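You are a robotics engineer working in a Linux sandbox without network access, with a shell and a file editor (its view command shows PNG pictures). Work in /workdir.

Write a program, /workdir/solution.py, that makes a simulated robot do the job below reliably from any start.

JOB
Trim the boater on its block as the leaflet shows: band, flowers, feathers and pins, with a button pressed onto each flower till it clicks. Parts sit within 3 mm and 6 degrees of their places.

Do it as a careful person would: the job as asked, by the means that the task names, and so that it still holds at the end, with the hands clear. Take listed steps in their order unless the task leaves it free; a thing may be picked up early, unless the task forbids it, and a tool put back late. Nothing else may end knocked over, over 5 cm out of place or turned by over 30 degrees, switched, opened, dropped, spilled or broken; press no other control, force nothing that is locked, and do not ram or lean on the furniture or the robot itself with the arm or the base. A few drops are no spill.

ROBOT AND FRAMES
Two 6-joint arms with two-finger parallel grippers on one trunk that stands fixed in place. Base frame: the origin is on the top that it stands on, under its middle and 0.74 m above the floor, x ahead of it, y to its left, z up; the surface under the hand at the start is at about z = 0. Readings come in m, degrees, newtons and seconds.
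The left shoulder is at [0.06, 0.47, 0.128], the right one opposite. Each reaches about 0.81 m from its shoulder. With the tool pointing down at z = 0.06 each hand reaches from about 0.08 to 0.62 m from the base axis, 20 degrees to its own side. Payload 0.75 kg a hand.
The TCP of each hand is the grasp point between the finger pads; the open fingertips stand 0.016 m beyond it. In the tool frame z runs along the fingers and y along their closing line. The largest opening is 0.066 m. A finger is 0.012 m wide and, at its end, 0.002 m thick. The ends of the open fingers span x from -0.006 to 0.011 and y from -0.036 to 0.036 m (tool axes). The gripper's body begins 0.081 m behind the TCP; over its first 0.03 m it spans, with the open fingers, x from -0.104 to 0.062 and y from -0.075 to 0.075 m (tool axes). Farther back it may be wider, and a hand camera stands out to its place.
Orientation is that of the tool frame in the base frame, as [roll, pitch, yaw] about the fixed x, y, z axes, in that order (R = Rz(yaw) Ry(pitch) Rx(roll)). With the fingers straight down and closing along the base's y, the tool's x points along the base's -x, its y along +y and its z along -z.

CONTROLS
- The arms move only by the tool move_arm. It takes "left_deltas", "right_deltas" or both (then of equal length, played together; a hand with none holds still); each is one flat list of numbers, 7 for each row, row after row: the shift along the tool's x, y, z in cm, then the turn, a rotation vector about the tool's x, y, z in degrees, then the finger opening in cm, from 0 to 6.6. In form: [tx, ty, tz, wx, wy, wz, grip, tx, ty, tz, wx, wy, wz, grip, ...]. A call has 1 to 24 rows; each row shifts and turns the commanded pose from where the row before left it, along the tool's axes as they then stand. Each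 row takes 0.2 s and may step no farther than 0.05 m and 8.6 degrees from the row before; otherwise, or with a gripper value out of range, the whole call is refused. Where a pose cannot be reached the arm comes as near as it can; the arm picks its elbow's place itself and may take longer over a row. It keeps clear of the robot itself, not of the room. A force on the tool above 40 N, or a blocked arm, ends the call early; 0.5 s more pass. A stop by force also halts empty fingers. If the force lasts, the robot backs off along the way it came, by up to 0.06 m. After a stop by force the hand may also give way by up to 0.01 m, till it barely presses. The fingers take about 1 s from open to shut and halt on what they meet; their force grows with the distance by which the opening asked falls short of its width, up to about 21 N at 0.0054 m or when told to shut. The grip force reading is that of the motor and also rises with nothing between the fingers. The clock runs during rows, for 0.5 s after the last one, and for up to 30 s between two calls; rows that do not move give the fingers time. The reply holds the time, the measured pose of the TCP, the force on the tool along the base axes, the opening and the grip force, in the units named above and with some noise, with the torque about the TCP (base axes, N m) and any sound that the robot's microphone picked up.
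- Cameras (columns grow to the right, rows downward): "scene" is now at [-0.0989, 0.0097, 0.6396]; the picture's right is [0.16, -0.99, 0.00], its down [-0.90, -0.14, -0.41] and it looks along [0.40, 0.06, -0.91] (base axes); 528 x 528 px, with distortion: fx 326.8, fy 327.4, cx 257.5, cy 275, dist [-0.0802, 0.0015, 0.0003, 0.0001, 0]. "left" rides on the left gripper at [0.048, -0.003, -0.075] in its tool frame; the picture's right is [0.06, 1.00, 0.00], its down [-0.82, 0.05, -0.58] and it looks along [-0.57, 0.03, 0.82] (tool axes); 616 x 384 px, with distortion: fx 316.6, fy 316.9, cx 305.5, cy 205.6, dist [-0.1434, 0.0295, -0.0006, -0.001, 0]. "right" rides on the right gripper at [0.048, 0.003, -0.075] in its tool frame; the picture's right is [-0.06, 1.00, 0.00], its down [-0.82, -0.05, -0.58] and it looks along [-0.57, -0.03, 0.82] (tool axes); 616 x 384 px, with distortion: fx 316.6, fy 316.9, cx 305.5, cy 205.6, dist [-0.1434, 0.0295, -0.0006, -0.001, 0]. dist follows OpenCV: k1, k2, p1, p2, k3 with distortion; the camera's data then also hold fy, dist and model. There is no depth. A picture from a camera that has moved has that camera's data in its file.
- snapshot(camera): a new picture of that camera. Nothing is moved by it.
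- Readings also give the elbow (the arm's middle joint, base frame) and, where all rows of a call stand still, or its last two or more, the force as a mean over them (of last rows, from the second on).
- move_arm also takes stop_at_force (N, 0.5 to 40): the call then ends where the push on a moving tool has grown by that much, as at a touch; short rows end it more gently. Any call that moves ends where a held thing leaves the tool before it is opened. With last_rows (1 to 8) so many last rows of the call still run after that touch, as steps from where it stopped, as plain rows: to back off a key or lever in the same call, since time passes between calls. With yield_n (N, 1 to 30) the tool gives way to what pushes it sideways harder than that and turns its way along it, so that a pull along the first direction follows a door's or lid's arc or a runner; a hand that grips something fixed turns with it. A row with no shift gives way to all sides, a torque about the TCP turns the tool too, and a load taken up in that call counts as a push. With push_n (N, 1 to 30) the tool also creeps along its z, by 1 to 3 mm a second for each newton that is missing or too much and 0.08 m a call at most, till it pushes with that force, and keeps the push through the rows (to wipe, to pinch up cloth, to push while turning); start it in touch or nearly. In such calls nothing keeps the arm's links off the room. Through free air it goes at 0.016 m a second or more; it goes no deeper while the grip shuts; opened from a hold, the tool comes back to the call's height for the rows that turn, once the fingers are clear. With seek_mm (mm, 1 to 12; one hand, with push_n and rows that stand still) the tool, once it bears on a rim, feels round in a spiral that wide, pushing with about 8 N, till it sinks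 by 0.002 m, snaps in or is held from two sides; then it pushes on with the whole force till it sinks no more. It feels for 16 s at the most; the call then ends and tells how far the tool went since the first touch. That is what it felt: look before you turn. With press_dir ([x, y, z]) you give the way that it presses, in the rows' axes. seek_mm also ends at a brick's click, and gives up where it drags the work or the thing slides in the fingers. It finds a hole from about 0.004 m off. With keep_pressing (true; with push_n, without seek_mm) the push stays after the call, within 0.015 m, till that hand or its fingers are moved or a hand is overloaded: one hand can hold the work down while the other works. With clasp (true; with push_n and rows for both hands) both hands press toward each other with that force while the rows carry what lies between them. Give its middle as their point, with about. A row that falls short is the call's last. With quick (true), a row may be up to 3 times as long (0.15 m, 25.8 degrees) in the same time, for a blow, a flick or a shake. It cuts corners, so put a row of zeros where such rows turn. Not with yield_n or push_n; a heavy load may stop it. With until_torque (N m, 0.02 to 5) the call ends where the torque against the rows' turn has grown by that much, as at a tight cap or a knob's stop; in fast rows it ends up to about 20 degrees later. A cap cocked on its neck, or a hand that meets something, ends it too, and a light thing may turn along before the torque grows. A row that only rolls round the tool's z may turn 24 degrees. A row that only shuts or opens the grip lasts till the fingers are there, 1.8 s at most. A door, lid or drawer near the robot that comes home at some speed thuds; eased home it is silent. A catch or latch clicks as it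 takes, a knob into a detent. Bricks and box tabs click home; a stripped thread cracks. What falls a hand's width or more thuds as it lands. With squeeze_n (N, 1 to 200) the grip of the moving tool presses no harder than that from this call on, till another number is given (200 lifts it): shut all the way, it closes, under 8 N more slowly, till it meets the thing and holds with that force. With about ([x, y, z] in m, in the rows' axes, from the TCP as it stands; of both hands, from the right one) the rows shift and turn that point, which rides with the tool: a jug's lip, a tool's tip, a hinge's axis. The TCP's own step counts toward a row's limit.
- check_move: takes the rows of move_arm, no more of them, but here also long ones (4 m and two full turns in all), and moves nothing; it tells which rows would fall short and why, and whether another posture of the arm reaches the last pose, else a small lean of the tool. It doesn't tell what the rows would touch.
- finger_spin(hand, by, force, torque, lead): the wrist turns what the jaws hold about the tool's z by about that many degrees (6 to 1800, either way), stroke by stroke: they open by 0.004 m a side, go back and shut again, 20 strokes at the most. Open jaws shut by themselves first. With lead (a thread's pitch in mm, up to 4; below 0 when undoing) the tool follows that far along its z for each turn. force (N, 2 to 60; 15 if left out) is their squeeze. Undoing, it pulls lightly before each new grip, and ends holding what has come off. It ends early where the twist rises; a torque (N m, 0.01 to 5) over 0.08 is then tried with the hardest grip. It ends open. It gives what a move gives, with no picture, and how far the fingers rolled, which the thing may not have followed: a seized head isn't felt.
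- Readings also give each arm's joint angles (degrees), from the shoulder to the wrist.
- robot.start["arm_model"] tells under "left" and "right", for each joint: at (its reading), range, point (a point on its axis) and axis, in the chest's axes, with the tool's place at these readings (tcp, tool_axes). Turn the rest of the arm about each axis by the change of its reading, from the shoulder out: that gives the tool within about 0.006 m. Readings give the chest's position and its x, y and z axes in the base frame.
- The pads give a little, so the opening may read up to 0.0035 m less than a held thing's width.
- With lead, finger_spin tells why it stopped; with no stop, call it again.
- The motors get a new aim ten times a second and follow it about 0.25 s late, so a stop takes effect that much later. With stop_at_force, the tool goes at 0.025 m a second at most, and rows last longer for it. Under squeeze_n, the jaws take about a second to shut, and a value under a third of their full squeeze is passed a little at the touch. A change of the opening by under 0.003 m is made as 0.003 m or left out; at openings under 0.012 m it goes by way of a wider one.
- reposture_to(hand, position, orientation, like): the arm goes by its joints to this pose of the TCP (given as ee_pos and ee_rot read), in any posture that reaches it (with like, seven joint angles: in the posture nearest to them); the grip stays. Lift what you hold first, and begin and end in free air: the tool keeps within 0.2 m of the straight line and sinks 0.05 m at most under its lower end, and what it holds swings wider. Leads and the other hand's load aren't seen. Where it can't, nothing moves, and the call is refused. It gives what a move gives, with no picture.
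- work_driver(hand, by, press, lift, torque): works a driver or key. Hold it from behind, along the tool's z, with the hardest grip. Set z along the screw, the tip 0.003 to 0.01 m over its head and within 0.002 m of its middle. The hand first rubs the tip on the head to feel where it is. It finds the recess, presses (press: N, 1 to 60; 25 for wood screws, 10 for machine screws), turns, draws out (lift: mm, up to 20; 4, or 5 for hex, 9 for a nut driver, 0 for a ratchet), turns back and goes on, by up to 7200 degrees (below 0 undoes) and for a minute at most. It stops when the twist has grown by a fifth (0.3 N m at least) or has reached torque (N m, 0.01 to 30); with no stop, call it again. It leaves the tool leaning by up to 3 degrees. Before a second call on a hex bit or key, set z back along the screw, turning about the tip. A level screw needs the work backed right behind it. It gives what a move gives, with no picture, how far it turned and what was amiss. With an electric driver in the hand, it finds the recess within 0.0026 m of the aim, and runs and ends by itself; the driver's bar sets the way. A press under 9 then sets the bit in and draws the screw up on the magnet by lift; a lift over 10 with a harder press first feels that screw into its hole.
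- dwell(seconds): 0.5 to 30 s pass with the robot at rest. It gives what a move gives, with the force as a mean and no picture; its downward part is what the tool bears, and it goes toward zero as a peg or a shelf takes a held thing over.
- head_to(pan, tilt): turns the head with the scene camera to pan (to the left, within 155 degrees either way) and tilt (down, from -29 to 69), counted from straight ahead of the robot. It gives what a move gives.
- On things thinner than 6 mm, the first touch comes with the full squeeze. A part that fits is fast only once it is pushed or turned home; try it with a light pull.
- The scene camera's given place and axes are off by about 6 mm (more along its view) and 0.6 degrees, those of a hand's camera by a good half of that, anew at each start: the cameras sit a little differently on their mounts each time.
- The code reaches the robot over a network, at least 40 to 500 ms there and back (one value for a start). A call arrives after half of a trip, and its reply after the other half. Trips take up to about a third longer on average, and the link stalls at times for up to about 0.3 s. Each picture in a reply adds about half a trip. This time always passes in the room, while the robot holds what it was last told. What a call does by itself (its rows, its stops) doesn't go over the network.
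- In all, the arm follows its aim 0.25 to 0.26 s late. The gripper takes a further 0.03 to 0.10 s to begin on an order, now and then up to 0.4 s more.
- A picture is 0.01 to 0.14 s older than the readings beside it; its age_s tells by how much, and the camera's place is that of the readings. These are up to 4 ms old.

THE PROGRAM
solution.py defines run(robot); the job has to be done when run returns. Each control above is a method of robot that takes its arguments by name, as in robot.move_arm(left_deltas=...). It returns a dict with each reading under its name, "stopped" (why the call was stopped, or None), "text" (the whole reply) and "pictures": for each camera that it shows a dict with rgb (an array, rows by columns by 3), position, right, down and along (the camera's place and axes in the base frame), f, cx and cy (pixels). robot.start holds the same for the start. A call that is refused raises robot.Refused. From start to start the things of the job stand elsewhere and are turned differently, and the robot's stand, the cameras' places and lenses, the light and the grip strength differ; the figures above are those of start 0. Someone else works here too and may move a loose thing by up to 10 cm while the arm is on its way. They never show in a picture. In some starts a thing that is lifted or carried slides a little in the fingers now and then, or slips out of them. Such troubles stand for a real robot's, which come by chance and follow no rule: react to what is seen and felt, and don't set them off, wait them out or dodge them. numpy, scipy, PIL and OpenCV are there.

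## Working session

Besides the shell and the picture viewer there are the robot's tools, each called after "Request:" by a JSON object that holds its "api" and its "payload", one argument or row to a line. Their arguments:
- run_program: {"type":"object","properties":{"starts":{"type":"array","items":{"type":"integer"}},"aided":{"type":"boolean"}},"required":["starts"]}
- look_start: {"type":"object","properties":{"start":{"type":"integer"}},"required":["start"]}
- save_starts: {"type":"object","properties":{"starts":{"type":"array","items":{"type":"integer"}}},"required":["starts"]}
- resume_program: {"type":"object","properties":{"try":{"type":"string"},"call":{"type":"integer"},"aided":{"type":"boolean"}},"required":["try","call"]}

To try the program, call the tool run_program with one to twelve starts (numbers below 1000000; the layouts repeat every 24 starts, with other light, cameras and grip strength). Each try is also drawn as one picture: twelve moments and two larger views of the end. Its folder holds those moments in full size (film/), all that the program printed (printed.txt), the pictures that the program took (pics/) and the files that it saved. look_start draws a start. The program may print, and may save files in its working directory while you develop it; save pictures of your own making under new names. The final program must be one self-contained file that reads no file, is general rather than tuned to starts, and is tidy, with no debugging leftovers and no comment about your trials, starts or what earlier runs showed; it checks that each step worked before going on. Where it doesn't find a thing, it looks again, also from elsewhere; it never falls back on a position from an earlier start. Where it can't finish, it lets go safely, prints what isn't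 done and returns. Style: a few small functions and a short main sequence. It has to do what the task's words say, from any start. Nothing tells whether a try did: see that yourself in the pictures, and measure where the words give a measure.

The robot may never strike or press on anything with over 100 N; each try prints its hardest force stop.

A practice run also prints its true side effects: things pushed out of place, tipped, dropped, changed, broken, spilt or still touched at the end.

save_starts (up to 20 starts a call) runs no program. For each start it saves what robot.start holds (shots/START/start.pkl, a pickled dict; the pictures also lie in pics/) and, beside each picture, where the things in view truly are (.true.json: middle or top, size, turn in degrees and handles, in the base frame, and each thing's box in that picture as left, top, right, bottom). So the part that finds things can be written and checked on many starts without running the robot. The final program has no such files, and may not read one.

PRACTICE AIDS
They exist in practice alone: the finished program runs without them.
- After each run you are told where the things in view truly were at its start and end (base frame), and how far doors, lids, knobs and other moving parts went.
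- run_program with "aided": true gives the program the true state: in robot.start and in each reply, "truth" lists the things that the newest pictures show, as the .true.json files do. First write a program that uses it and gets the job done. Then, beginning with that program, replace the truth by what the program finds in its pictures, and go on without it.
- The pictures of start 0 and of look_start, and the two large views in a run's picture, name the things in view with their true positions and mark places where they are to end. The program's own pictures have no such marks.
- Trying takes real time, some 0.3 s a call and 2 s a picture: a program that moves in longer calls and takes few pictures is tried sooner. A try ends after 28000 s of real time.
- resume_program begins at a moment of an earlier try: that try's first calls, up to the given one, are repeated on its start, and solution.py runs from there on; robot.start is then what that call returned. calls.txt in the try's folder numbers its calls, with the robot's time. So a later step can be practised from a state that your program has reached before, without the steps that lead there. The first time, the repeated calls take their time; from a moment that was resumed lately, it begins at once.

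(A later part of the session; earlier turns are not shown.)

```bash
cd /workdir; cat src/d_arm.py src/e_survey.py
```

```text
# ---------------------------------------------------------------- things and arms

class Trouble(Exception):
    """A step did not work out; it may be tried again."""


FAR = 60.0


def gaps_to(bodies, points):
    """Distance, up to FAR, from points to the nearest of these pairs of pose and solids."""
    flat = points.reshape(-1, 3)
    gaps, squares = np.full(len(flat), FAR), (flat * flat).sum(1)
    for T, pieces in bodies:
        for solid in pieces:
            middle = apply(T, [solid.middle])[0]
            near = np.flatnonzero(squares - flat @ (2 * middle) < (solid.radius + FAR) ** 2 - middle @ middle)
            if len(near):
                gaps[near] = np.minimum(gaps[near], solid.distance(apply(inv(T), flat[near])))
    return gaps.reshape(points.shape[:-1])


def hand_bodies(T, width):
    return [(T, HAND_SOLIDS)] + [(T @ F, FINGER_SOLIDS) for F in finger_frames(width)]


def hand_points(width):
    return np.vstack(HOUSING + both_fingers(FINGER, width))


class Thing:
    """Something with a believed pose: on the table, or riding on a carrier (an arm or a thing)."""

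    def __init__(self, cell, name, shape, pieces):
        self.cell, self.belief, self.name, self.shape, self.solids = cell, cell.belief, name, shape, pieces
        self.cloud = np.vstack([s.points[::1 + len(s.points) // 40] for s in pieces])
        self.carrier = self.pivot = self.offset = None
        cell.things[name] = self

    def put(self, T, sigma, carrier=None, pivot=None):
        """Believe it at T in the carrier's frame, give or take sigma about a pivot."""
        self.carrier, self.pivot = carrier, T if pivot is None else pivot
        self.offset = inv(self.pivot) @ T
        self.belief.fade(self.name, sigma)

    def forget(self):
        self.carrier = self.pivot = None

    def located(self):
        return self.pivot is not None and (not isinstance(self.carrier, Thing) or self.carrier.located())

    def local(self):
        return self.pivot @ from_step(self.belief[self.name]) @ self.offset

    def pose(self):
        return self.carrier.pose() @ self.local() if self.carrier else self.local()

    def look(self):
        """Its shape as it shows now."""
        return self.shape


FRICTION = np.array([0.08, 0.65, 0.38, 0.1, 0.1, 0.1])      # how far each joint trails its command
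STIFFNESS = np.array([43, 280, 230, 10, 37, 10]) * 17.45    # N mm per degree
PLAY = (0.5,) * 3 + (0.1,) * 3                              # what the model of an arm's errors leaves over


class Arm:
    """Moves the true tool pose: it undoes the believed errors of the readings and joint friction."""

    def __init__(self, cell, side):
        self.cell, self.belief, self.side = cell, cell.belief, side
        self.belief.fade(side, (2,) * 6 + (6,) * 3 + (3.5,) * 3 + (0.4,) * 3)
        self.belief.fade(side + ' play', PLAY)
        self.q = None
        self.read()
        self.command, self.opening = links(side, self.q)[1], 66.0
        self.drag, self.sag = np.zeros(6), np.zeros(6)

    def read(self):
        reply = self.cell.reply
        T = shift(*np.multiply(reply[self.side + '_ee_pos'], 1000))
        T[:3, :3] = Rotation.from_euler('xyz', reply[self.side + '_ee_rot'], degrees=True).as_matrix()
        q = joints(self.side, T)
        if self.q is not None:
            self.belief.fade(self.side + ' play', PLAY, np.exp(-norm(q - self.q) / 40))
        self.q, self.width = q, 1000 * reply[self.side + '_gripper_width']

    def pose(self, q=None):
        error = self.belief[self.side]
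        tool = links(self.side, (self.q if q is None else q) + error[:6])[1]
        return shift(*error[6:9]) @ tool @ from_step(self.belief[self.side + ' play'])

    def aim(self, T):
        """The joint readings at which the tool truly has the pose T."""
        error = self.belief[self.side]
        return joints(self.side, shift(*-error[6:9]) @ T @ from_step(-self.belief[self.side + ' play'])) - error[:6]

    def mount(self):
        s = SIDE[self.side]
        return (shift(48, -3 * s, -74.7) @ turn('z', 90 - 3.45 * s) @ turn('x', -35.1)
                @ from_step(self.belief[self.side][9:]))

    def other(self):
        return next(arm for arm in self.cell.arms if arm is not self)

    def load(self):
        return next((t for t in self.cell.things.values() if t.carrier is self), None)

    def bodies(self):
        elbow = links(self.side, self.q)[0]
        return hand_bodies(self.pose(), self.width) + [(elbow, FOREARM_SOLIDS),
                                                       (elbow @ turn('y', 90 - self.q[2]), UPPER_ARM_SOLIDS)]

    def snapshot(self):
        picture = self.cell.robot.snapshot(camera=self.side)['pictures'][self.side]
        fingers = both_fingers(FINGER_TIP, self.width) + both_fingers(FINGER_ROOT, self.width)
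        return View(self, picture, lambda: self.pose() @ self.mount(), [apply(inv(self.mount()), p) for p in fingers])

    def send(self, poses, **options):
        """Command these poses, in rows that the robot accepts; return why it stopped, if it did."""
        rows = []
        for T in poses:
            whole = to_step(inv(self.command) @ T)
            for left in range(int(max(norm(whole[:3]) / 48, norm(whole[3:]) / 8.3)) + 1, 0, -1):
                step = to_step(inv(self.command) @ T) / left
                self.command = self.command @ from_step(step)
                rows.append([*step[:3] / 10, *step[3:], self.opening / 10])
        for first in range(0, len(rows), 24):
            deltas = [float(v) for row in rows[first:first + 24] for v in row]
            self.cell.note(self.cell.robot.move_arm(**{self.side + '_deltas': deltas}, **options))
            if self.cell.reply['stopped']:
                self.command, self.drag, self.sag = links(self.side, self.q)[1], np.zeros(6), np.zeros(6)
                return self.cell.reply['stopped']

    def follow(self, path, push=None, rest=2):
        """Take the joints along a path. In free air, learn from where they come to rest; in touch,
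        bear down with `push` newtons."""
        poses, before = [], self.q
        tips = place(self.pose(self.q + np.vstack([np.zeros(6), np.eye(6)])) @ PADS)
        strain = (push or 0) * np.degrees(tips[0, 2] - tips[1:, 2]) / STIFFNESS
        for q in path:
            self.drag = np.clip(self.drag + (q - before) / 0.2, -1, 1)
            poses.append(links(self.side, q + self.sag + self.drag * FRICTION + strain)[1])
            before = q
        stop = self.send(poses + poses[-1:] * rest)
        if stop:
            raise Trouble(f'the {self.side} arm was stopped: {stop}')
        if push is None and not any('out of reach' in key for key in self.cell.reply):
            self.sag = np.clip(self.sag + before - self.q, -3, 3)

    def line(self, T, pace=10, **options):
        """Move straight to T, by `pace` millimetres a row."""
        start = self.pose()
        step = to_step(inv(start) @ T)
        count = int(max(norm(step[:3]) / pace, norm(step[3:]) / 4)) + 1
        self.follow([self.aim(start @ from_step(step * (k + 1) / count)) for k in range(count)], **options)

    def descend(self, T, tip=place(PADS), within=0.6, slack=0.8, stride=8, along=(0, 0, -1)):
        """Come to T along a downward direction, with the point `tip` of the tool on course, and
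        return the height that is left if something resists."""
        goal, along, owed, sag = apply(T, [tip])[0], np.divide(along, -along[2]), 0.0, self.sag
        for _ in range(45):
            at = apply(self.pose(), [tip])[0]
            height = at[2] - goal[2]
            aside = norm((goal - max(height, 0) * along - at)[:2])
            if height < slack and (aside < within or height < -4):
                break
            drop = 0 if height < slack else min(max(height / 2, 3.5), height, stride)
            course = goal - max(height - drop, 0) * along
            if aside > 4 or drop > 6:
                self.line(shift(*course - goal) @ T, 8)
            else:
                self.steer(at, course, drop * along, to_step(T @ inv(self.pose()))[5])
            owed = max(0, owed + drop + apply(self.pose(), [tip])[0, 2] - at[2])
            within += 0.1 * (not drop)
            if owed > 6 + drop or (owed > 3 and self.cell.reply[self.side + '_wrist_force'][2] > 15):
                self.sag = sag
                self.line(self.pose(), push=0)
                break
            sag = self.sag if owed < 1 else sag
        return apply(self.pose(), [tip])[0, 2] - goal[2]

    def steer(self, at, course, sink, yaw):
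        """Sink a little, and swing the point that is `at` onto its course. The heavy joints stick
        and slip, so they only ever sink, and the swing is left to the wrist."""
        now = self.pose()
        wrist = apply(now, [(0, 0, -HAND)])[0]
        error = course - at - sink - np.cross([0, 0, np.radians(yaw)], at - wrist)
        swing = np.degrees([-error[1], error[0]]) / min((at - wrist)[2], -100)
        self.drag[1:3] *= 1 if sink.any() else 0.7
        self.line(shift(*wrist + sink) @ from_step(0.85 * np.r_[0, 0, 0, swing, yaw]) @ shift(*-wrist) @ now, 3)

    def grip(self, opening, **options):
        self.opening = float(np.clip(opening, 0, 66))
        self.send([self.command] * 5, **options)

    def points(self, path, width, load=()):
        """For each set of joint angles, points of the hand with its load, and of the forearm's axis."""
        return (apply(self.pose(path), np.vstack([hand_points(width), *load])),
                apply(links(self.side, path)[0], [[x, 0, 0] for x in range(0, 301, 50)]))

    def travel(self, T, gap=20):
        """Go to T through free air, by the joints."""
        held = self.load()
        bodies, load = self.cell.bodies(self, held), [apply(held.local(), held.cloud)] if held else []

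        def clearance(path):
            hand, forearm = self.points(path, max(self.width, self.opening), load)
            return np.hstack([gaps_to(bodies, hand), hand[..., 2] - 10, gaps_to(bodies, forearm) - 35]).min(1)

        start, goal = self.q, self.aim(T)
        ends, best, corners = clearance(np.array([start, goal])) - 2, -np.inf, None
        if joint_margin(goal) < -3 or ends[1] < -6:
            raise Trouble(f'the {self.side} arm cannot get there')
        for vias in self.detours(start, goal):
            way = [start, *vias, goal]
            path = np.vstack([self.leg(a, b) for a, b in zip(way, way[1:])])
            along = np.cumsum(norm(np.diff(place(self.pose(np.vstack([start, path]))), axis=0), axis=1))
            slack = np.clip(np.minimum(along, along[-1] - along) / 70 - 0.5, 0, 1)
            least = np.minimum(np.interp(along, (0, along[-1]), ends) if along[-1] < 70 else
                               np.where(along < along[-1] / 2, *ends), gap)
            spare = (clearance(path) - least - slack * (gap - least)).min()
            if spare > best:
                best, corners = spare, way
            if best > -1:
                break
        if best < -gap / 2:
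            raise Trouble(f'the {self.side} arm finds no free way')
        for a, b in zip(corners, corners[1:]):
            path, self.sag = np.vstack([a, self.leg(a, b, 32, 7)]), np.zeros(6)
            self.follow([*path[1:-1], *(b + share * (path[-2] - b) for share in (0.4, 0.12, 0))], rest=3)
        if norm(place(T - self.pose())) > 20:
            raise Trouble(f'the {self.side} arm did not get there')

    def leg(self, a, b, pace=15, swing=5):
        """Joint angles from a to b, so close that the tool steps no farther than pace and swing."""
        poses = links(self.side, np.linspace(a, b, 9))[1]
        steps = np.array([to_step(T) for T in inv(poses[:-1]) @ poses[1:]])
        count = int(8 * max(norm(steps[:, :3], axis=1).max() / pace, norm(steps[:, 3:], axis=1).max() / swing)) + 1
        return np.linspace(a, b, count + 1)[1:]

    def detours(self, start, goal):
        """Ever wider ways between two postures: straight, over the top, then at random."""
        yield []
        rng = np.random.default_rng(0)
        for height in (110, 150, 190, 230):
            yield [self.raised(q, height) for q in (start, goal)]
        for spread in np.linspace(0.2, 1, 60):
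            height, back = rng.uniform(100, 260), rng.uniform(0, 0.25) * spread
            middle = start + rng.uniform(0.2, 0.8) * (goal - start) + spread * rng.normal(0, (20, 15, 15, 10, 10, 30))
            yield [self.raised(q, height, back) for q in (start, middle, goal)]

    def raised(self, q, height, back=0.0):
        """A posture with the tool at least that high, drawn in by a share `back` or as the reach demands."""
        T = self.pose(q)
        T[2, 3] = max(T[2, 3], height)
        inward = (place(shoulder(self.side)) - place(T)) * [1, 1, 0]
        options = [self.aim(shift(*share * inward) @ T) for share in back + np.arange(0, 0.4, 0.04)]
        best = next((o for o in options if o[2] > 25), options[-1])
        best[3:] += 360 * np.round((q - best)[3:] / 360)
        return np.clip(best, *JOINT_RANGE.T)

    def park(self):
        home = hand_pose((200, 490 * SIDE[self.side], 260), 0)
        if norm(place(home - self.pose())) > 30:
            self.travel(home)


class Cell:
    """The robot, its two arms and what is known of the things on the table."""

    def __init__(self, robot):
        self.robot, self.reply, self.belief, self.things = robot, robot.start, Belief(), {}
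        self.belief.fade('scene', (5, 5, 8, 0.6, 0.6, 0.6))
        self.arms = [Arm(self, side) for side in SIDE]
        self.room, self.doubts, self.clicks = None, [], 0

    def __getitem__(self, name):
        return self.things[name]

    def note(self, reply):
        self.reply = reply
        self.clicks += any(sound in str(reply.get('heard')) for sound in ('snap', 'click'))
        for arm in self.arms:
            arm.read()

    def bodies(self, *skip):
        """Poses and solids of the stand, the things and the arms."""
        return ([(np.eye(4), STAND_SOLIDS)]
                + [(t.pose(), t.solids) for t in self.things.values() if t.located() and t not in skip]
                + [body for arm in self.arms if arm not in skip for body in arm.bodies()])

    def snapshot(self, pan=0, tilt=60):
        """A picture from the head, with both arms out of the way."""
        for arm in self.arms:
            arm.park()
        if norm(np.subtract(self.reply['head pan, tilt'], (pan, tilt))) > 1:
            self.note(self.robot.head_to(pan=pan, tilt=tilt))
        return self.head_view(self.robot.snapshot(camera='scene')['pictures']['scene'])

    def head_view(self, picture):
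        T = shift(*np.multiply(picture['position'], 1000))
        T[:3, :3] = np.transpose([picture['right'], picture['down'], picture['along']])
        return View(None, picture, lambda: T @ from_step(self.belief['scene']))

    def see(self, view, thing, least=0.5):
        """Refine the belief with what a view shows of a thing; return the share that was found."""
        bodies = self.bodies(thing, view.camera)

        def hidden(points, eye):
            rays = (eye - points) / norm(eye - points, axis=1, keepdims=True)
            steps = np.r_[2:30:2, 30:160:6][:, None]
            return (gaps_to(bodies, points[:, None] + steps * rays[:, None]) < -0.7).any(1)

        return fit(self.belief, view, thing.look(), thing.pose, least, hidden)

    def match(self, view, thing, guesses, sigma, least=0.5, carrier=None):
        """Put a thing at the guessed pose from which it fits the view best; return the share found."""
        shares = []
        for T in guesses if len(guesses) > 1 else ():
            thing.put(T, sigma, carrier)
            shares.append(self.see(view, thing, 2))
        thing.put(guesses[np.argmax(shares or [0])], sigma, carrier)
        return self.see(view, thing, least)


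# ---------------------------------------------------------------- finding things

PITCH = 2.0
GROUND = np.stack(np.meshgrid(np.arange(-80, 680, PITCH), np.arange(-800, 800, PITCH), indexing='ij'), -1)
IN_REACH = (norm(abs(GROUND) - (60, 470), axis=-1) < 680) & (abs(GROUND[..., 1]) < 560)
# Hue (an angle in the plane of red and blue over green), its leeway and saturation, counted from the table's colour.
HUES = {'red': (-2, 20, 0.35), 'yellow': (-74, 30, 0.13), 'pink': (35, 30, 0.1), 'blue': (114, 22, 0.3),
        'green': (-117, 22, 0.15), 'purple': (56, 22, 0.25), 'gilt': (-62, 22, 0.3), 'straw': (-70, 35, 0.1),
        'wood': (-37, 22, 0.18), 'navy': (100, 28, 0.28)}
PALE = ('yellow', 'pink', 'straw', 'wood')      # colours that sunlight may bleach


def stencils(inside, around, reach, yaws=(0,)):
    """For each yaw, two masks in the plan's grid, from conditions on x and y."""
    x, y = np.meshgrid(*[np.arange(-reach, reach + 1, PITCH)] * 2, indexing='ij')
    turned = {yaw: np.tensordot(turn('z', -yaw)[:2, :2], [x, y], 1) for yaw in yaws}
    return {yaw: [rule(*xy).astype(np.float32) for rule in (inside, around)] for yaw, xy in turned.items()}


def ring(a, b):
    return lambda x, y: (a <= np.hypot(x, y)) & (np.hypot(x, y) <= b)


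def frame(inner, outer):
    return lambda x, y: ((abs(x) >= inner[0]) | (abs(y) >= inner[1])) & (abs(x) <= outer[0]) & (abs(y) <= outer[1])


def standing(across, yaw):
    """The spread of a thing that stands on the table."""
    return across, across, 0.2, 0.1, 0.1, yaw


class Survey:
    """Searches one picture for the things on the table, by their colours in a plan view."""

    def __init__(self, cell, view):
        self.cell, self.view = cell, view
        logs = np.log(view.rgb + 12)
        self.tones = np.dstack([logs[..., 0] - logs[..., 1], logs[..., 2] - logs[..., 1], logs.mean(-1)])
        self.bleached = np.clip((view.rgb.min(-1) - 225) / 15, 0, 1)
        near = (abs(GROUND - (220, 0)) < (200, 420)).all(-1) & (self.plan(self.free() - self.bleached, 0) > 0.9)
        self.tones -= np.median(self.plan(self.tones, 0)[near] if near.any() else self.tones.reshape(-1, 3), 0)

    def plan(self, image, height):
        pixels = self.view.project(np.pad(GROUND, ((0, 0), (0, 0), (0, 1)), constant_values=height))
        return cv2.remap(image.astype(np.float32), pixels.astype(np.float32), None, cv2.INTER_LINEAR)

    def free(self):
        """The pixels that show nothing which is already known."""
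        mask, back = np.ones(self.view.rgb.shape[:2], np.float32), inv(self.view.pose())
        clouds = [apply(back @ T, s.points) for T, pieces in self.cell.bodies(self.view.camera) for s in pieces]
        for cloud in [c[c[:, 2] > 10] for c in clouds if norm(c, axis=1).min() > 140] + list(self.view.covers):
            if len(cloud):
                cv2.fillConvexPoly(mask, cv2.convexHull(self.view.pixels(cloud).round().astype(np.int32)), 0)
        return mask

    def vacant(self):
        """The places in the plan where nothing that is already known stands."""
        mask = np.ones(GROUND.shape[:2], np.uint8)
        for T, pieces in self.cell.bodies(*self.cell.arms):
            for cloud in [apply(T, s.points) for s in pieces if apply(T, s.points)[:, 2].min() < 3]:
                cv2.fillConvexPoly(mask, cv2.convexHull(((cloud[:, :2] - GROUND[0, 0]) / PITCH)[:, ::-1].astype(np.int32)), 0)
        return mask > 0

    def like(self, colour):
        hue, leeway, saturation = HUES[colour]
        off = wrap(np.degrees(np.arctan2(self.tones[..., 1], self.tones[..., 0])) - hue)
        likeness = np.clip(2 * norm(self.tones[..., :2], axis=-1) / saturation - 1, 0, 1) * np.exp(-(off / leeway) ** 4)
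        return np.maximum(likeness, 0.6 * self.bleached * (colour in PALE))

    def share(self, image, points):
        pixels = self.view.project(points).astype(np.float32)
        found, shown = (cv2.remap(layer.astype(np.float32), pixels[None], None, cv2.INTER_LINEAR).sum()
                        for layer in (image, np.ones_like(image)))
        return found / max(shown, 1)

    def spot(self, image, height, masks, least, within=IN_REACH):
        """The pose on the table at which a stencil's inside stands out most from its surround, if it
        does so by `least`. Up to half of it may be hidden."""
        free = self.plan(self.free(), height)
        image, best = self.plan(image, height) * free, None
        doubts = sum(norm(GROUND - point[:2], axis=-1) < 25 for point in self.cell.doubts)
        within = within & self.vacant()
        for yaw, pair in masks.items():
            inside, around = (cv2.filter2D(image, -1, mask, borderType=cv2.BORDER_CONSTANT)
                              / np.maximum(cv2.filter2D(free, -1, mask), mask.sum() / 2) for mask in pair)
            score = (inside - around - (0.1 if self.view.camera else 0.4) * doubts) * within
            if score.max() > least:
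                least, best = score.max(), shift(*GROUND.reshape(-1, 2)[score.argmax()]) @ turn('z', yaw)
        return best

    def settle(self, thing, guesses, sigma, least):
        if self.cell.match(self.view, thing, guesses, sigma, least) < least:
            thing.forget()

    def hat(self, thing):
        T = self.spot(self.like('straw'), BRIM_TOP, stencils(ring(0, 122), ring(138, 160), 160), 0.3)
        if T is not None:
            self.settle(thing, [T], standing(10, 3), 0.5)

    def easel(self, thing):
        """An easel close behind the hat: its white front edge, whether it shows its print or its back,
        then its outline along that edge."""
        def support(T):
            edges = outline(self.view, EASEL, inv(self.view.pose()) @ T)
            if not len(edges.points) or any(abs(T[1, 3] - y) < EASEL_WIDTH - 10 for y in taken):
                return -np.inf
            at, low = self.view.pixels(edges.points)[None], apply(self.view.pose(), edges.points)[:, 2] < 10
            score = edge_scores(self.view, at, edges.normals * 2, np.where(low[:, None, None], BRIGHT, ANY))
            return ((score - 0.3) * cv2.remap(free, at.astype(np.float32), None, cv2.INTER_NEAREST)).sum()

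        free = self.free()
        taken = [t.pose()[1, 3] for t in self.cell.things.values() if t.shape is EASEL and t.located()]
        behind = abs(GROUND[..., 0] - self.cell['hat'].pose()[0, 3] - 140) < 70
        behind &= (abs(GROUND[..., 1:] - taken) > EASEL_WIDTH - 40).all(-1)
        brighter = cv2.filter2D(self.tones[..., 2], -1, np.array([[1], [1], [0], [-1], [-1]]) / 2)
        line = stencils(frame((0, 0), (2, 210)), frame((8, 210), (8, 230)), 230, np.arange(-6, 7, 1.5))
        T = self.spot(np.clip(brighter / 0.2, 0, 1), 2, line, 0.4, behind)
        if T is not None:
            ink = cv2.morphologyEx(self.tones[..., 2], cv2.MORPH_BLACKHAT, np.ones((5, 5))) > 0.15
            face = apply(T @ turn('y', 30), block((0, 0), (-150, 150), (20, 170), 5))
            printed = self.share(ink * free, face) > 0.08 * self.share(free * (1 - self.bleached), face)
            way = np.eye(4) if printed else shift(EASEL_DEPTH) @ turn('z', 180)
            T = max((T @ shift(0, y) @ way for y in range(-180, 181, 4)), key=support)
            self.cell.match(self.view, thing, [T], standing(5, 1.5))

    def holder(self, thing):
        oblong = stencils(frame((0, 0), (100, 30)), frame((110, 44), (124, 58)), 138, range(0, 180, 10))
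        within = IN_REACH
        if self.cell['purple feather'].carrier is thing:
            purple = cv2.blur(self.plan(self.like('purple'), HOLDER_TOP + 60), (5, 5)) > 0.5
            within = within & (cv2.dilate(purple.astype(np.uint8), np.ones((41, 41))) > 0)
        T = self.spot(self.like('wood'), HOLDER_TOP / 2, oblong, 0.3, within)
        if T is not None:
            def plumes(H):
                return sum(self.share(self.like(name.split()[0]), apply(H @ shift(x, 0, HOLDER_TOP), block(
                    (-12, 12), (3, 3), (45, 85), 4))) for name, x in HOLES.items() if 'feather' in name)
            self.settle(thing, max(T, T @ turn('z', 180), key=plumes) @ turn('z', (-5, 0, 5)), standing(5, 4), 0.4)

    def band(self, thing):
        dark = np.clip(-self.tones[..., 2] / 0.5 - 1, 0, 1)
        hoop = stencils(ring(72, 88), lambda x, y: ring(40, 60)(x, y) | ring(100, 110)(x, y), 110)
        T = self.spot(np.maximum(self.like('navy'), 0.5 * dark), BAND_TOP / 2, hoop, 0.2)
        if T is not None:
            red = self.like('red')
            T = max((T @ turn('z', yaw) for yaw in range(0, 360, 5)),
                    key=lambda B: self.share(red, apply(B, block((88, 110), (-36, 36), (12, 24), 4))))
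            self.settle(thing, [T @ turn('z', yaw) for yaw in (-8, 0, 8)], standing(5, 6), 0.4)

    def flower(self, thing):
        T = self.spot(self.like(thing.name.split()[0]), 7, stencils(ring(0, 19), ring(27, 35), 36), 0.45)
        if T is not None:
            self.cell.match(self.view, thing, [T @ turn('z', yaw) for yaw in (0, 20, 40)], standing(3, 15))

    def button(self, thing):
        T = self.spot(self.like('gilt'), 7, stencils(ring(0, 8), ring(14, 20), 20), 0.55)
        if T is not None:
            self.settle(thing, [T], standing(4, 0.1), 0.7 if self.view.camera else 0)

    def room(self):
        """For each place in the plan, the distance to the nearest unknown thing."""
        strange = self.plan((norm(self.tones[..., :2], axis=-1) > 0.12) * self.free(), 12) > 0.5
        strange = cv2.morphologyEx(strange.astype(np.uint8), cv2.MORPH_OPEN, np.ones((7, 7)))
        return PITCH * cv2.distanceTransform(1 - strange, cv2.DIST_L2, 3)


def clutter_gaps(cell, points):
    """Distance from points to the unknown things on the table, which are taken to be low."""
    i, j = np.moveaxis(np.clip((points[..., :2] - GROUND[0, 0]) / PITCH, 0, np.subtract(cell.room.shape, 1)), -1, 0)
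    return np.hypot(cell.room[i.astype(int), j.astype(int)], np.maximum(points[..., 2] - 25, 0))
```

```bash
cd /workdir; cat src/f_parts.py src/g_plan.py
```

```text
# ---------------------------------------------------------------- parts and how to hold them

# A grip is the tool's pose in the part's frame, where the part is `width` thick. Only a grip that
# `sets` is sure enough for putting the part in its place.
Grip = namedtuple('Grip', 'tool cost opening width squeeze sets', defaults=[200, True])
# A part looks the same after each `period` of yaw (0 if it is round). Its `tip` meets its place when
# it is still `entry` above it. It is let go `drop` above it, as a part that is pressed on its seat
# jolts the hat, and may end `leeway` degrees off. `search` finds it on the table, and a pinch with
# one of `rights` lines it up in its place.
Kind = namedtuple('Kind', 'shape solids grips period tip entry drop leeway search rights', defaults=[None, ()])


def pinch(point, yaw, tilt=0, roll=0):
    return hand_pose(point, yaw, tilt, roll) @ inv(PADS)


def low_pinches(steepest, *jaws):
    """Grips on a flat thing, with the fingertips just off the ground. Those that lean most reach
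    under the brim, but their camera sees too little of where the thing is to set it."""
    leans = (0, 0, 0), (15, 0, 0), (30, 0, 0), (42, 0, 0), (42, 0, 3), (15, 180, 0), (30, 180, 0)
    return [Grip(pinch((-short, 0, 1.5 + 7.8 * np.cos(np.radians(tilt - 40))), 0, tilt, roll),
                 (tilt / 30) ** 2 + roll / 180 + short / 2, *jaws, sets=roll or tilt <= steepest)
            for tilt, roll, short in leans]


def wall_pinches(angle):
    """Grips on the band's wall, at that angle from its bow."""
    x, y = np.cos(np.radians(angle)), np.sin(np.radians(angle))
    normal = np.degrees(np.arctan2(y / 72.8, x / 83))
    return [Grip(pinch((83 * x, 72.8 * y, 14), normal + way), 2, 26, 3, sets=False) for way in (90, -90)]


TUBE_GRIPS = [Grip(pinch((-95, 0, 14), 0, tilt, roll), abs(tilt) / 12 + roll / 90, 64, 48, sets=not roll)
              for tilt in (-15, 0, 15, 30) for roll in (0, 180)]
WALL_GRIPS = [grip for angle in (50, 90, 130, 230, 270, 310) for grip in wall_pinches(angle)]
PEARL_GRIPS = [Grip(pinch((0, 0, 33), 0, tilt), tilt / 30, 28, 14.5) for tilt in (0, 12, 25)]
VANE_GRIPS = [Grip(shift(0, 2.7, 68) @ turn('x', -4) @ pinch((0, 0, 0), yaw, tilt), 0, 24, 6.3, 10, False)
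              for yaw in (0, 180) for tilt in (15, 30, 45, 55)]
FERRULE_GRIPS = [Grip(pinch((0, 0, 12), yaw, tilt), 0, 22, 10, 4)
                 for yaw in (-120, -90, -60, 45, 90, 105, 120) for tilt in (50, 60)]
KINDS = {
    'band': Kind(BAND, solids(drum(85, 75, 0, BAND_TOP), BOW, LUGS), TUBE_GRIPS + WALL_GRIPS, period=360, tip=0,
                 entry=CROWN_TOP - BRIM_TOP, drop=2.5, leeway=0.8, search=Survey.band, rights=TUBE_GRIPS[::2]),
    'flower': Kind(FLOWER, solids(lathe((23, 0), (23, 5), (15, FLOWER_TOP))), low_pinches(30, 54, 44.7, 3), period=60,
                   tip=0, entry=PEG_TOP - BRIM_TOP, drop=5, leeway=4, search=Survey.flower),
    'button': Kind(BUTTON, solids(*BUTTON[0].pieces), low_pinches(15, 28, 18), period=0, tip=0,
                   entry=PEG_TOP - BRIM_TOP - FLOWER_TOP, drop=2, leeway=20, search=Survey.button),
    'pin': Kind(PIN, solids(PEARL, lathe((4, 0), (3, 28)), SHAFT), PEARL_GRIPS, period=0, tip=-SHAFT_LENGTH,
                entry=SHAFT_LENGTH, drop=8, leeway=6),
    'feather': Kind(None, solids(FERRULE, np.vstack(VANE), SHAFT), VANE_GRIPS + FERRULE_GRIPS, period=360,
                    tip=-SHAFT_LENGTH, entry=SHAFT_LENGTH, drop=8, leeway=3.5, rights=VANE_GRIPS)}


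class Part(Thing):
    """A thing that belongs at the pose `spot` on its `seat`."""

    def __init__(self, cell, name, seat, spot):
        self.kind = KINDS[name.split()[-1]]
        super().__init__(cell, name, self.kind.shape or PLUMES[name.split()[0]], self.kind.solids)
        self.seat, self.spot, self.grip, self.seen, self.troubles, self.settings = seat, spot, None, True, 0, 0
        self.fumbled, self.slim = False, self.kind.tip != 0 or self.kind.period == 0
        self.turns = turn('z', np.arange(0, 360, self.kind.period or 30))

    def goal(self):
        return self.seat.pose() @ self.spot

    def holder(self):
        return self.carrier if isinstance(self.carrier, Arm) else None

    def look(self):
        """Felt and feathers are squashed by the fingers."""
        if self.holder() and self.grip.squeeze < 200:
            return squashed(self.shape, self.local()[1, :3], np.clip(self.carrier.width / self.grip.width, 0.6, 1))
        return self.shape

    def spread(self, sigma):
        """A picture tells nothing of how a button is turned."""
        return sigma * np.where(np.arange(6) < 3, 1, 0.05 if self.kind is KINDS['button'] else 1)

    def rest(self, T, seat):
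        """Believe it let go at T on a seat, or on the table. A peg leaves a flower little play."""
        play = 0.4 if seat and self.kind is KINDS['flower'] else 1
        self.put(T, self.spread(np.array([play, play, 1, 2.5, 2.5, 3])), seat)

    def sits(self, way=2.8, angle=None):
        """Whether it is in its place, with a margin for what the cameras cannot tell."""
        if self.carrier is not self.seat:
            return False
        off = inv(self.goal()) @ self.pose()
        yaw = wrap(heading(off), self.kind.period) if self.kind.period else 0
        turned = np.hypot(yaw, np.degrees(np.arccos(min(off[2, 2], 1))))
        return norm(place(off)) < way and turned < (angle or self.kind.leeway + 0.4 * (self.settings - 1))


def leaflet(cell):
    """The things of the job, and its parts in the order of the leaflet's steps. Those that later
    steps may disturb come up a second time, to be checked."""
    hat = Thing(cell, 'hat', hat_shape(PEGS.values()), HAT_SOLIDS)
    holder = Thing(cell, 'holder', HOLDER, solids(HOLDER_BLOCK))
    for number in range(3):
        Thing(cell, f'easel {number}', EASEL, EASEL_SOLIDS)
    band = Part(cell, 'band', hat, shift(0, 0, BRIM_TOP) @ turn('z', -90))
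    flowers = [Part(cell, f'{colour} flower', hat, shift(*peg, BRIM_TOP) @ turn('z', 30)) for colour, peg in PEGS.items()]
    buttons = [Part(cell, f'{colour} flower\'s button', hat, shift(*peg, BRIM_TOP + FLOWER_TOP + 1))
               for colour, peg in PEGS.items()]
    pins = [Part(cell, name, band, shift(*tube)) for name, tube in zip(('first pin', 'second pin'), PLAIN_TUBES)]
    feathers = [Part(cell, name, band, shift(*tube) @ turn('z', 90))
                for name, tube in zip(('green feather', 'purple feather'), BOW_TUBES[::-1])]
    for part in pins + feathers:
        part.put(shift(HOLES[part.name], 0, HOLDER_TOP), (1, 1, 0.3, 2, 2, 2), holder)
    return [band, *flowers, *(part for pair in zip(flowers, buttons) for part in pair), band, *(pins + feathers) * 2]
# ---------------------------------------------------------------- choosing poses

STANDOFF, DETOUR, HOPELESS = 70, 5, 60
Choice = namedtuple('Choice', 'cost arm grip tool')


def strain(arm, poses, width, bodies):
    """What each of these tool poses costs an arm, for lack of reach or of room."""
    q = arm.aim(poses.reshape(-1, 4, 4))
    margin = joint_margin(q)
    cost, able = np.full(len(q), np.inf), margin > 2
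    if able.any():
        hand, forearm = arm.points(q[able], width)
        scale = 1 + np.maximum(-hand_points(width)[:, 2], 0) / 50
        hand_gaps, arm_gaps = np.minimum(gaps_to(bodies, hand), hand[..., 2] + 8), gaps_to(bodies, forearm) - 35
        gaps, blocked = np.hstack([hand_gaps / scale, arm_gaps / 4]), np.hstack([hand_gaps, arm_gaps]).min(1) < -3
        clutter = (clutter_gaps(arm.cell, hand) / scale).min(1)
        cost[able] = (np.maximum(25 - margin[able], 0) / 10) ** 2 + (np.maximum(5 - gaps.min(1), 0) / 1.8) ** 2
        cost[able] += np.maximum(6 - clutter, 0) + norm(q[able] - arm.q, axis=1) / 200 + HOPELESS * blocked
    return cost.reshape(poses.shape[:-2])


def access(arm, part, grip, tools, rise, *skip):
    """What it costs to hold a part at each of these tool poses, to come there and to leave. A part
    comes out of a seat by a `rise`, and off the table along the fingers."""
    bodies = arm.cell.bodies(*arm.cell.arms, part, *skip)
    back = [tools @ shift(0, 0, -way) for way in (0, 12, 30, STANDOFF)]
    up = [shift(0, 0, way) @ tools for way in (rise / 2, rise + 30) if rise]
    cost = strain(arm, np.array(back + up), grip.opening, bodies).max(0) + grip.cost
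    if not rise:
        cloud = apply(np.array(back[1:3]) @ inv(grip.tool), part.cloud)
        cost += 2 * np.maximum(1 - gaps_to(bodies, cloud).min((0, 2)), 0)
    return cost


def ways_to_hold(part, T, rise, arms, grips, jitter=0):
    """For each arm and grip, the best way to hold a part that has the pose T."""
    choices = []
    for arm in arms:
        for grip in grips:
            tools = part.turns @ grip.tool
            costs = access(arm, part, grip, T @ tools, rise) + jitter * np.random.rand(len(tools))
            choices.append(Choice(costs.min(), arm, grip, tools[costs.argmin()]))
    return choices


def cheapest(choices, what):
    best = min(choices, key=lambda choice: choice.cost, default=None)
    if best is None or best.cost > HOPELESS:
        raise Trouble(f'there is no way to {what}')
    return best


def ways_to_set(part):
    choices = ways_to_hold(part, part.goal(), part.kind.entry, part.cell.arms, part.kind.grips)
    return [choice if choice.grip.sets else choice._replace(cost=np.inf) for choice in choices]


def crowding(one, other):
    """What it costs to have both hands on a part, with these grips."""
    tools = np.array([other.tool @ shift(0, 0, -way) for way in (0, STANDOFF / 2, STANDOFF)])
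    gap = gaps_to(hand_bodies(one.tool, one.opening), apply(tools, hand_points(other.opening))).min()
    return (max(25 - gap, 0) / 4) ** 2


def onward(part, settings):
    """For each arm and grip, the cost of getting the part to its place from there: at once, or
    after it was taken anew. A part that can stand is set down for that, the others are handed over."""
    def anew(way, other):
        if part.kind.tip:
            return crowding(way.grip, other.grip) if other.arm is not way.arm else np.inf
        return 0

    able = [other for other in settings if other.cost < HOPELESS]
    return [min([way.cost] + [DETOUR + other.cost + anew(way, other) for other in able]) for way in settings]


def choose_grip(part, rest):
    rise = part.kind.entry if part.carrier else 0
    choices = ways_to_hold(part, part.pose(), rise, part.cell.arms, part.kind.grips, 2 * part.troubles)
    return cheapest([c._replace(cost=c.cost + more) for c, more in zip(choices, rest)], f'take the {part.name}')


def choose_relay(arm, part):
    """A free place on the table where this arm can leave a part for a better grip."""
    cell, yaws = part.cell, turn('z', np.arange(0, part.kind.period or 1, 60))
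    points = block((70, 400), (-210, 360), (-part.kind.tip,) * 2, 30)
    spots = np.array([shift(*point) @ yaw for point in points for yaw in yaws])
    cloud = apply(spots, part.cloud)
    room = np.minimum(gaps_to(cell.bodies(*cell.arms, part), cloud), clutter_gaps(cell, cloud)).min(1)
    costs = norm(place(spots) - (130, 0, 0), axis=1) / 50 + (np.maximum(35 - room, 0) / 8) ** 2
    best, choices = min(ways_to_set(part), key=lambda way: way.cost), []
    for k in np.argsort(costs)[:18]:
        leave, take = (ways_to_hold(part, spots[k], 0, [a], [g])[0] for a, g in ((arm, part.grip), best[1:3]))
        choices.append(leave._replace(cost=costs[k] + leave.cost + min(take.cost, HOPELESS / 2),
                                      tool=spots[k] @ leave.tool))
    return cheapest(choices, f'set the {part.name} down').tool @ inv(part.grip.tool)


def choose_meeting(giver, part):
    """Where to hold out a part, and the other hand's grip on it."""
    taker, bodies, choices = giver.other(), part.cell.bodies(*part.cell.arms, part), []
    places = np.array([shift(x, y, z) @ turn('z', yaw) for x in (150, 200, 250) for y in (-60, 0, 60)
                       for z in (130, 170) for yaw in range(0, 360, 15)])
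    held = inv(part.local())
    giving = strain(giver, np.array([places @ held @ shift(0, 0, -way) for way in (0, STANDOFF)]), 24, bodies).max(0)
    for way in ways_to_set(part):
        if way.arm is taker and way.cost < HOPELESS:
            tools = np.array([way.grip.tool @ shift(0, 0, -back) for back in (0, STANDOFF)])
            costs = giving + strain(taker, places @ tools[:, None], way.grip.opening, bodies).max(0)
            cost = costs.min() + way.cost + crowding(part.grip, way.grip)
            choices.append(Choice(cost, taker, way.grip, places[costs.argmin()]))
    return cheapest(choices, f'hand the {part.name} over')


def vantages(point, distance, yaws, tilts):
    """Tool poses whose camera sees a point past the fingertips."""
    ahead = np.array([48, 0, -75]) + distance * np.array([-0.34, 0, 0.94])
    return np.array([hand_pose(point, yaw, tilt) @ shift(*-ahead) for yaw in yaws for tilt in tilts])


def view_from(arms, point, distance, yaw=None, tilt=15):
    """Take a picture of a point with a hand camera, about from that side and with that lean."""
    cell, choices = arms[0].cell, []
    yaws, tilts = np.arange(-180, 180, 20), np.arange(0, 46, 15)
    poses = vantages(point, distance, yaws, tilts)
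    wish = (abs(wrap(yaws - (yaws if yaw is None else yaw)))[:, None] / 20 + abs(tilts - tilt) / 15).ravel()
    for arm in arms:
        bodies = cell.bodies(*cell.arms)
        costs = wish + 5 * strain(arm, shift(0, 0, -20) @ poses, 66, bodies)
        choices.append(Choice(costs.min(), arm, None, poses[costs.argmin()]))
    _, arm, _, T = cheapest(choices, 'look there')
    arm.other().park()
    arm.opening = 66
    arm.travel(T, 30)
    return arm.snapshot()
```

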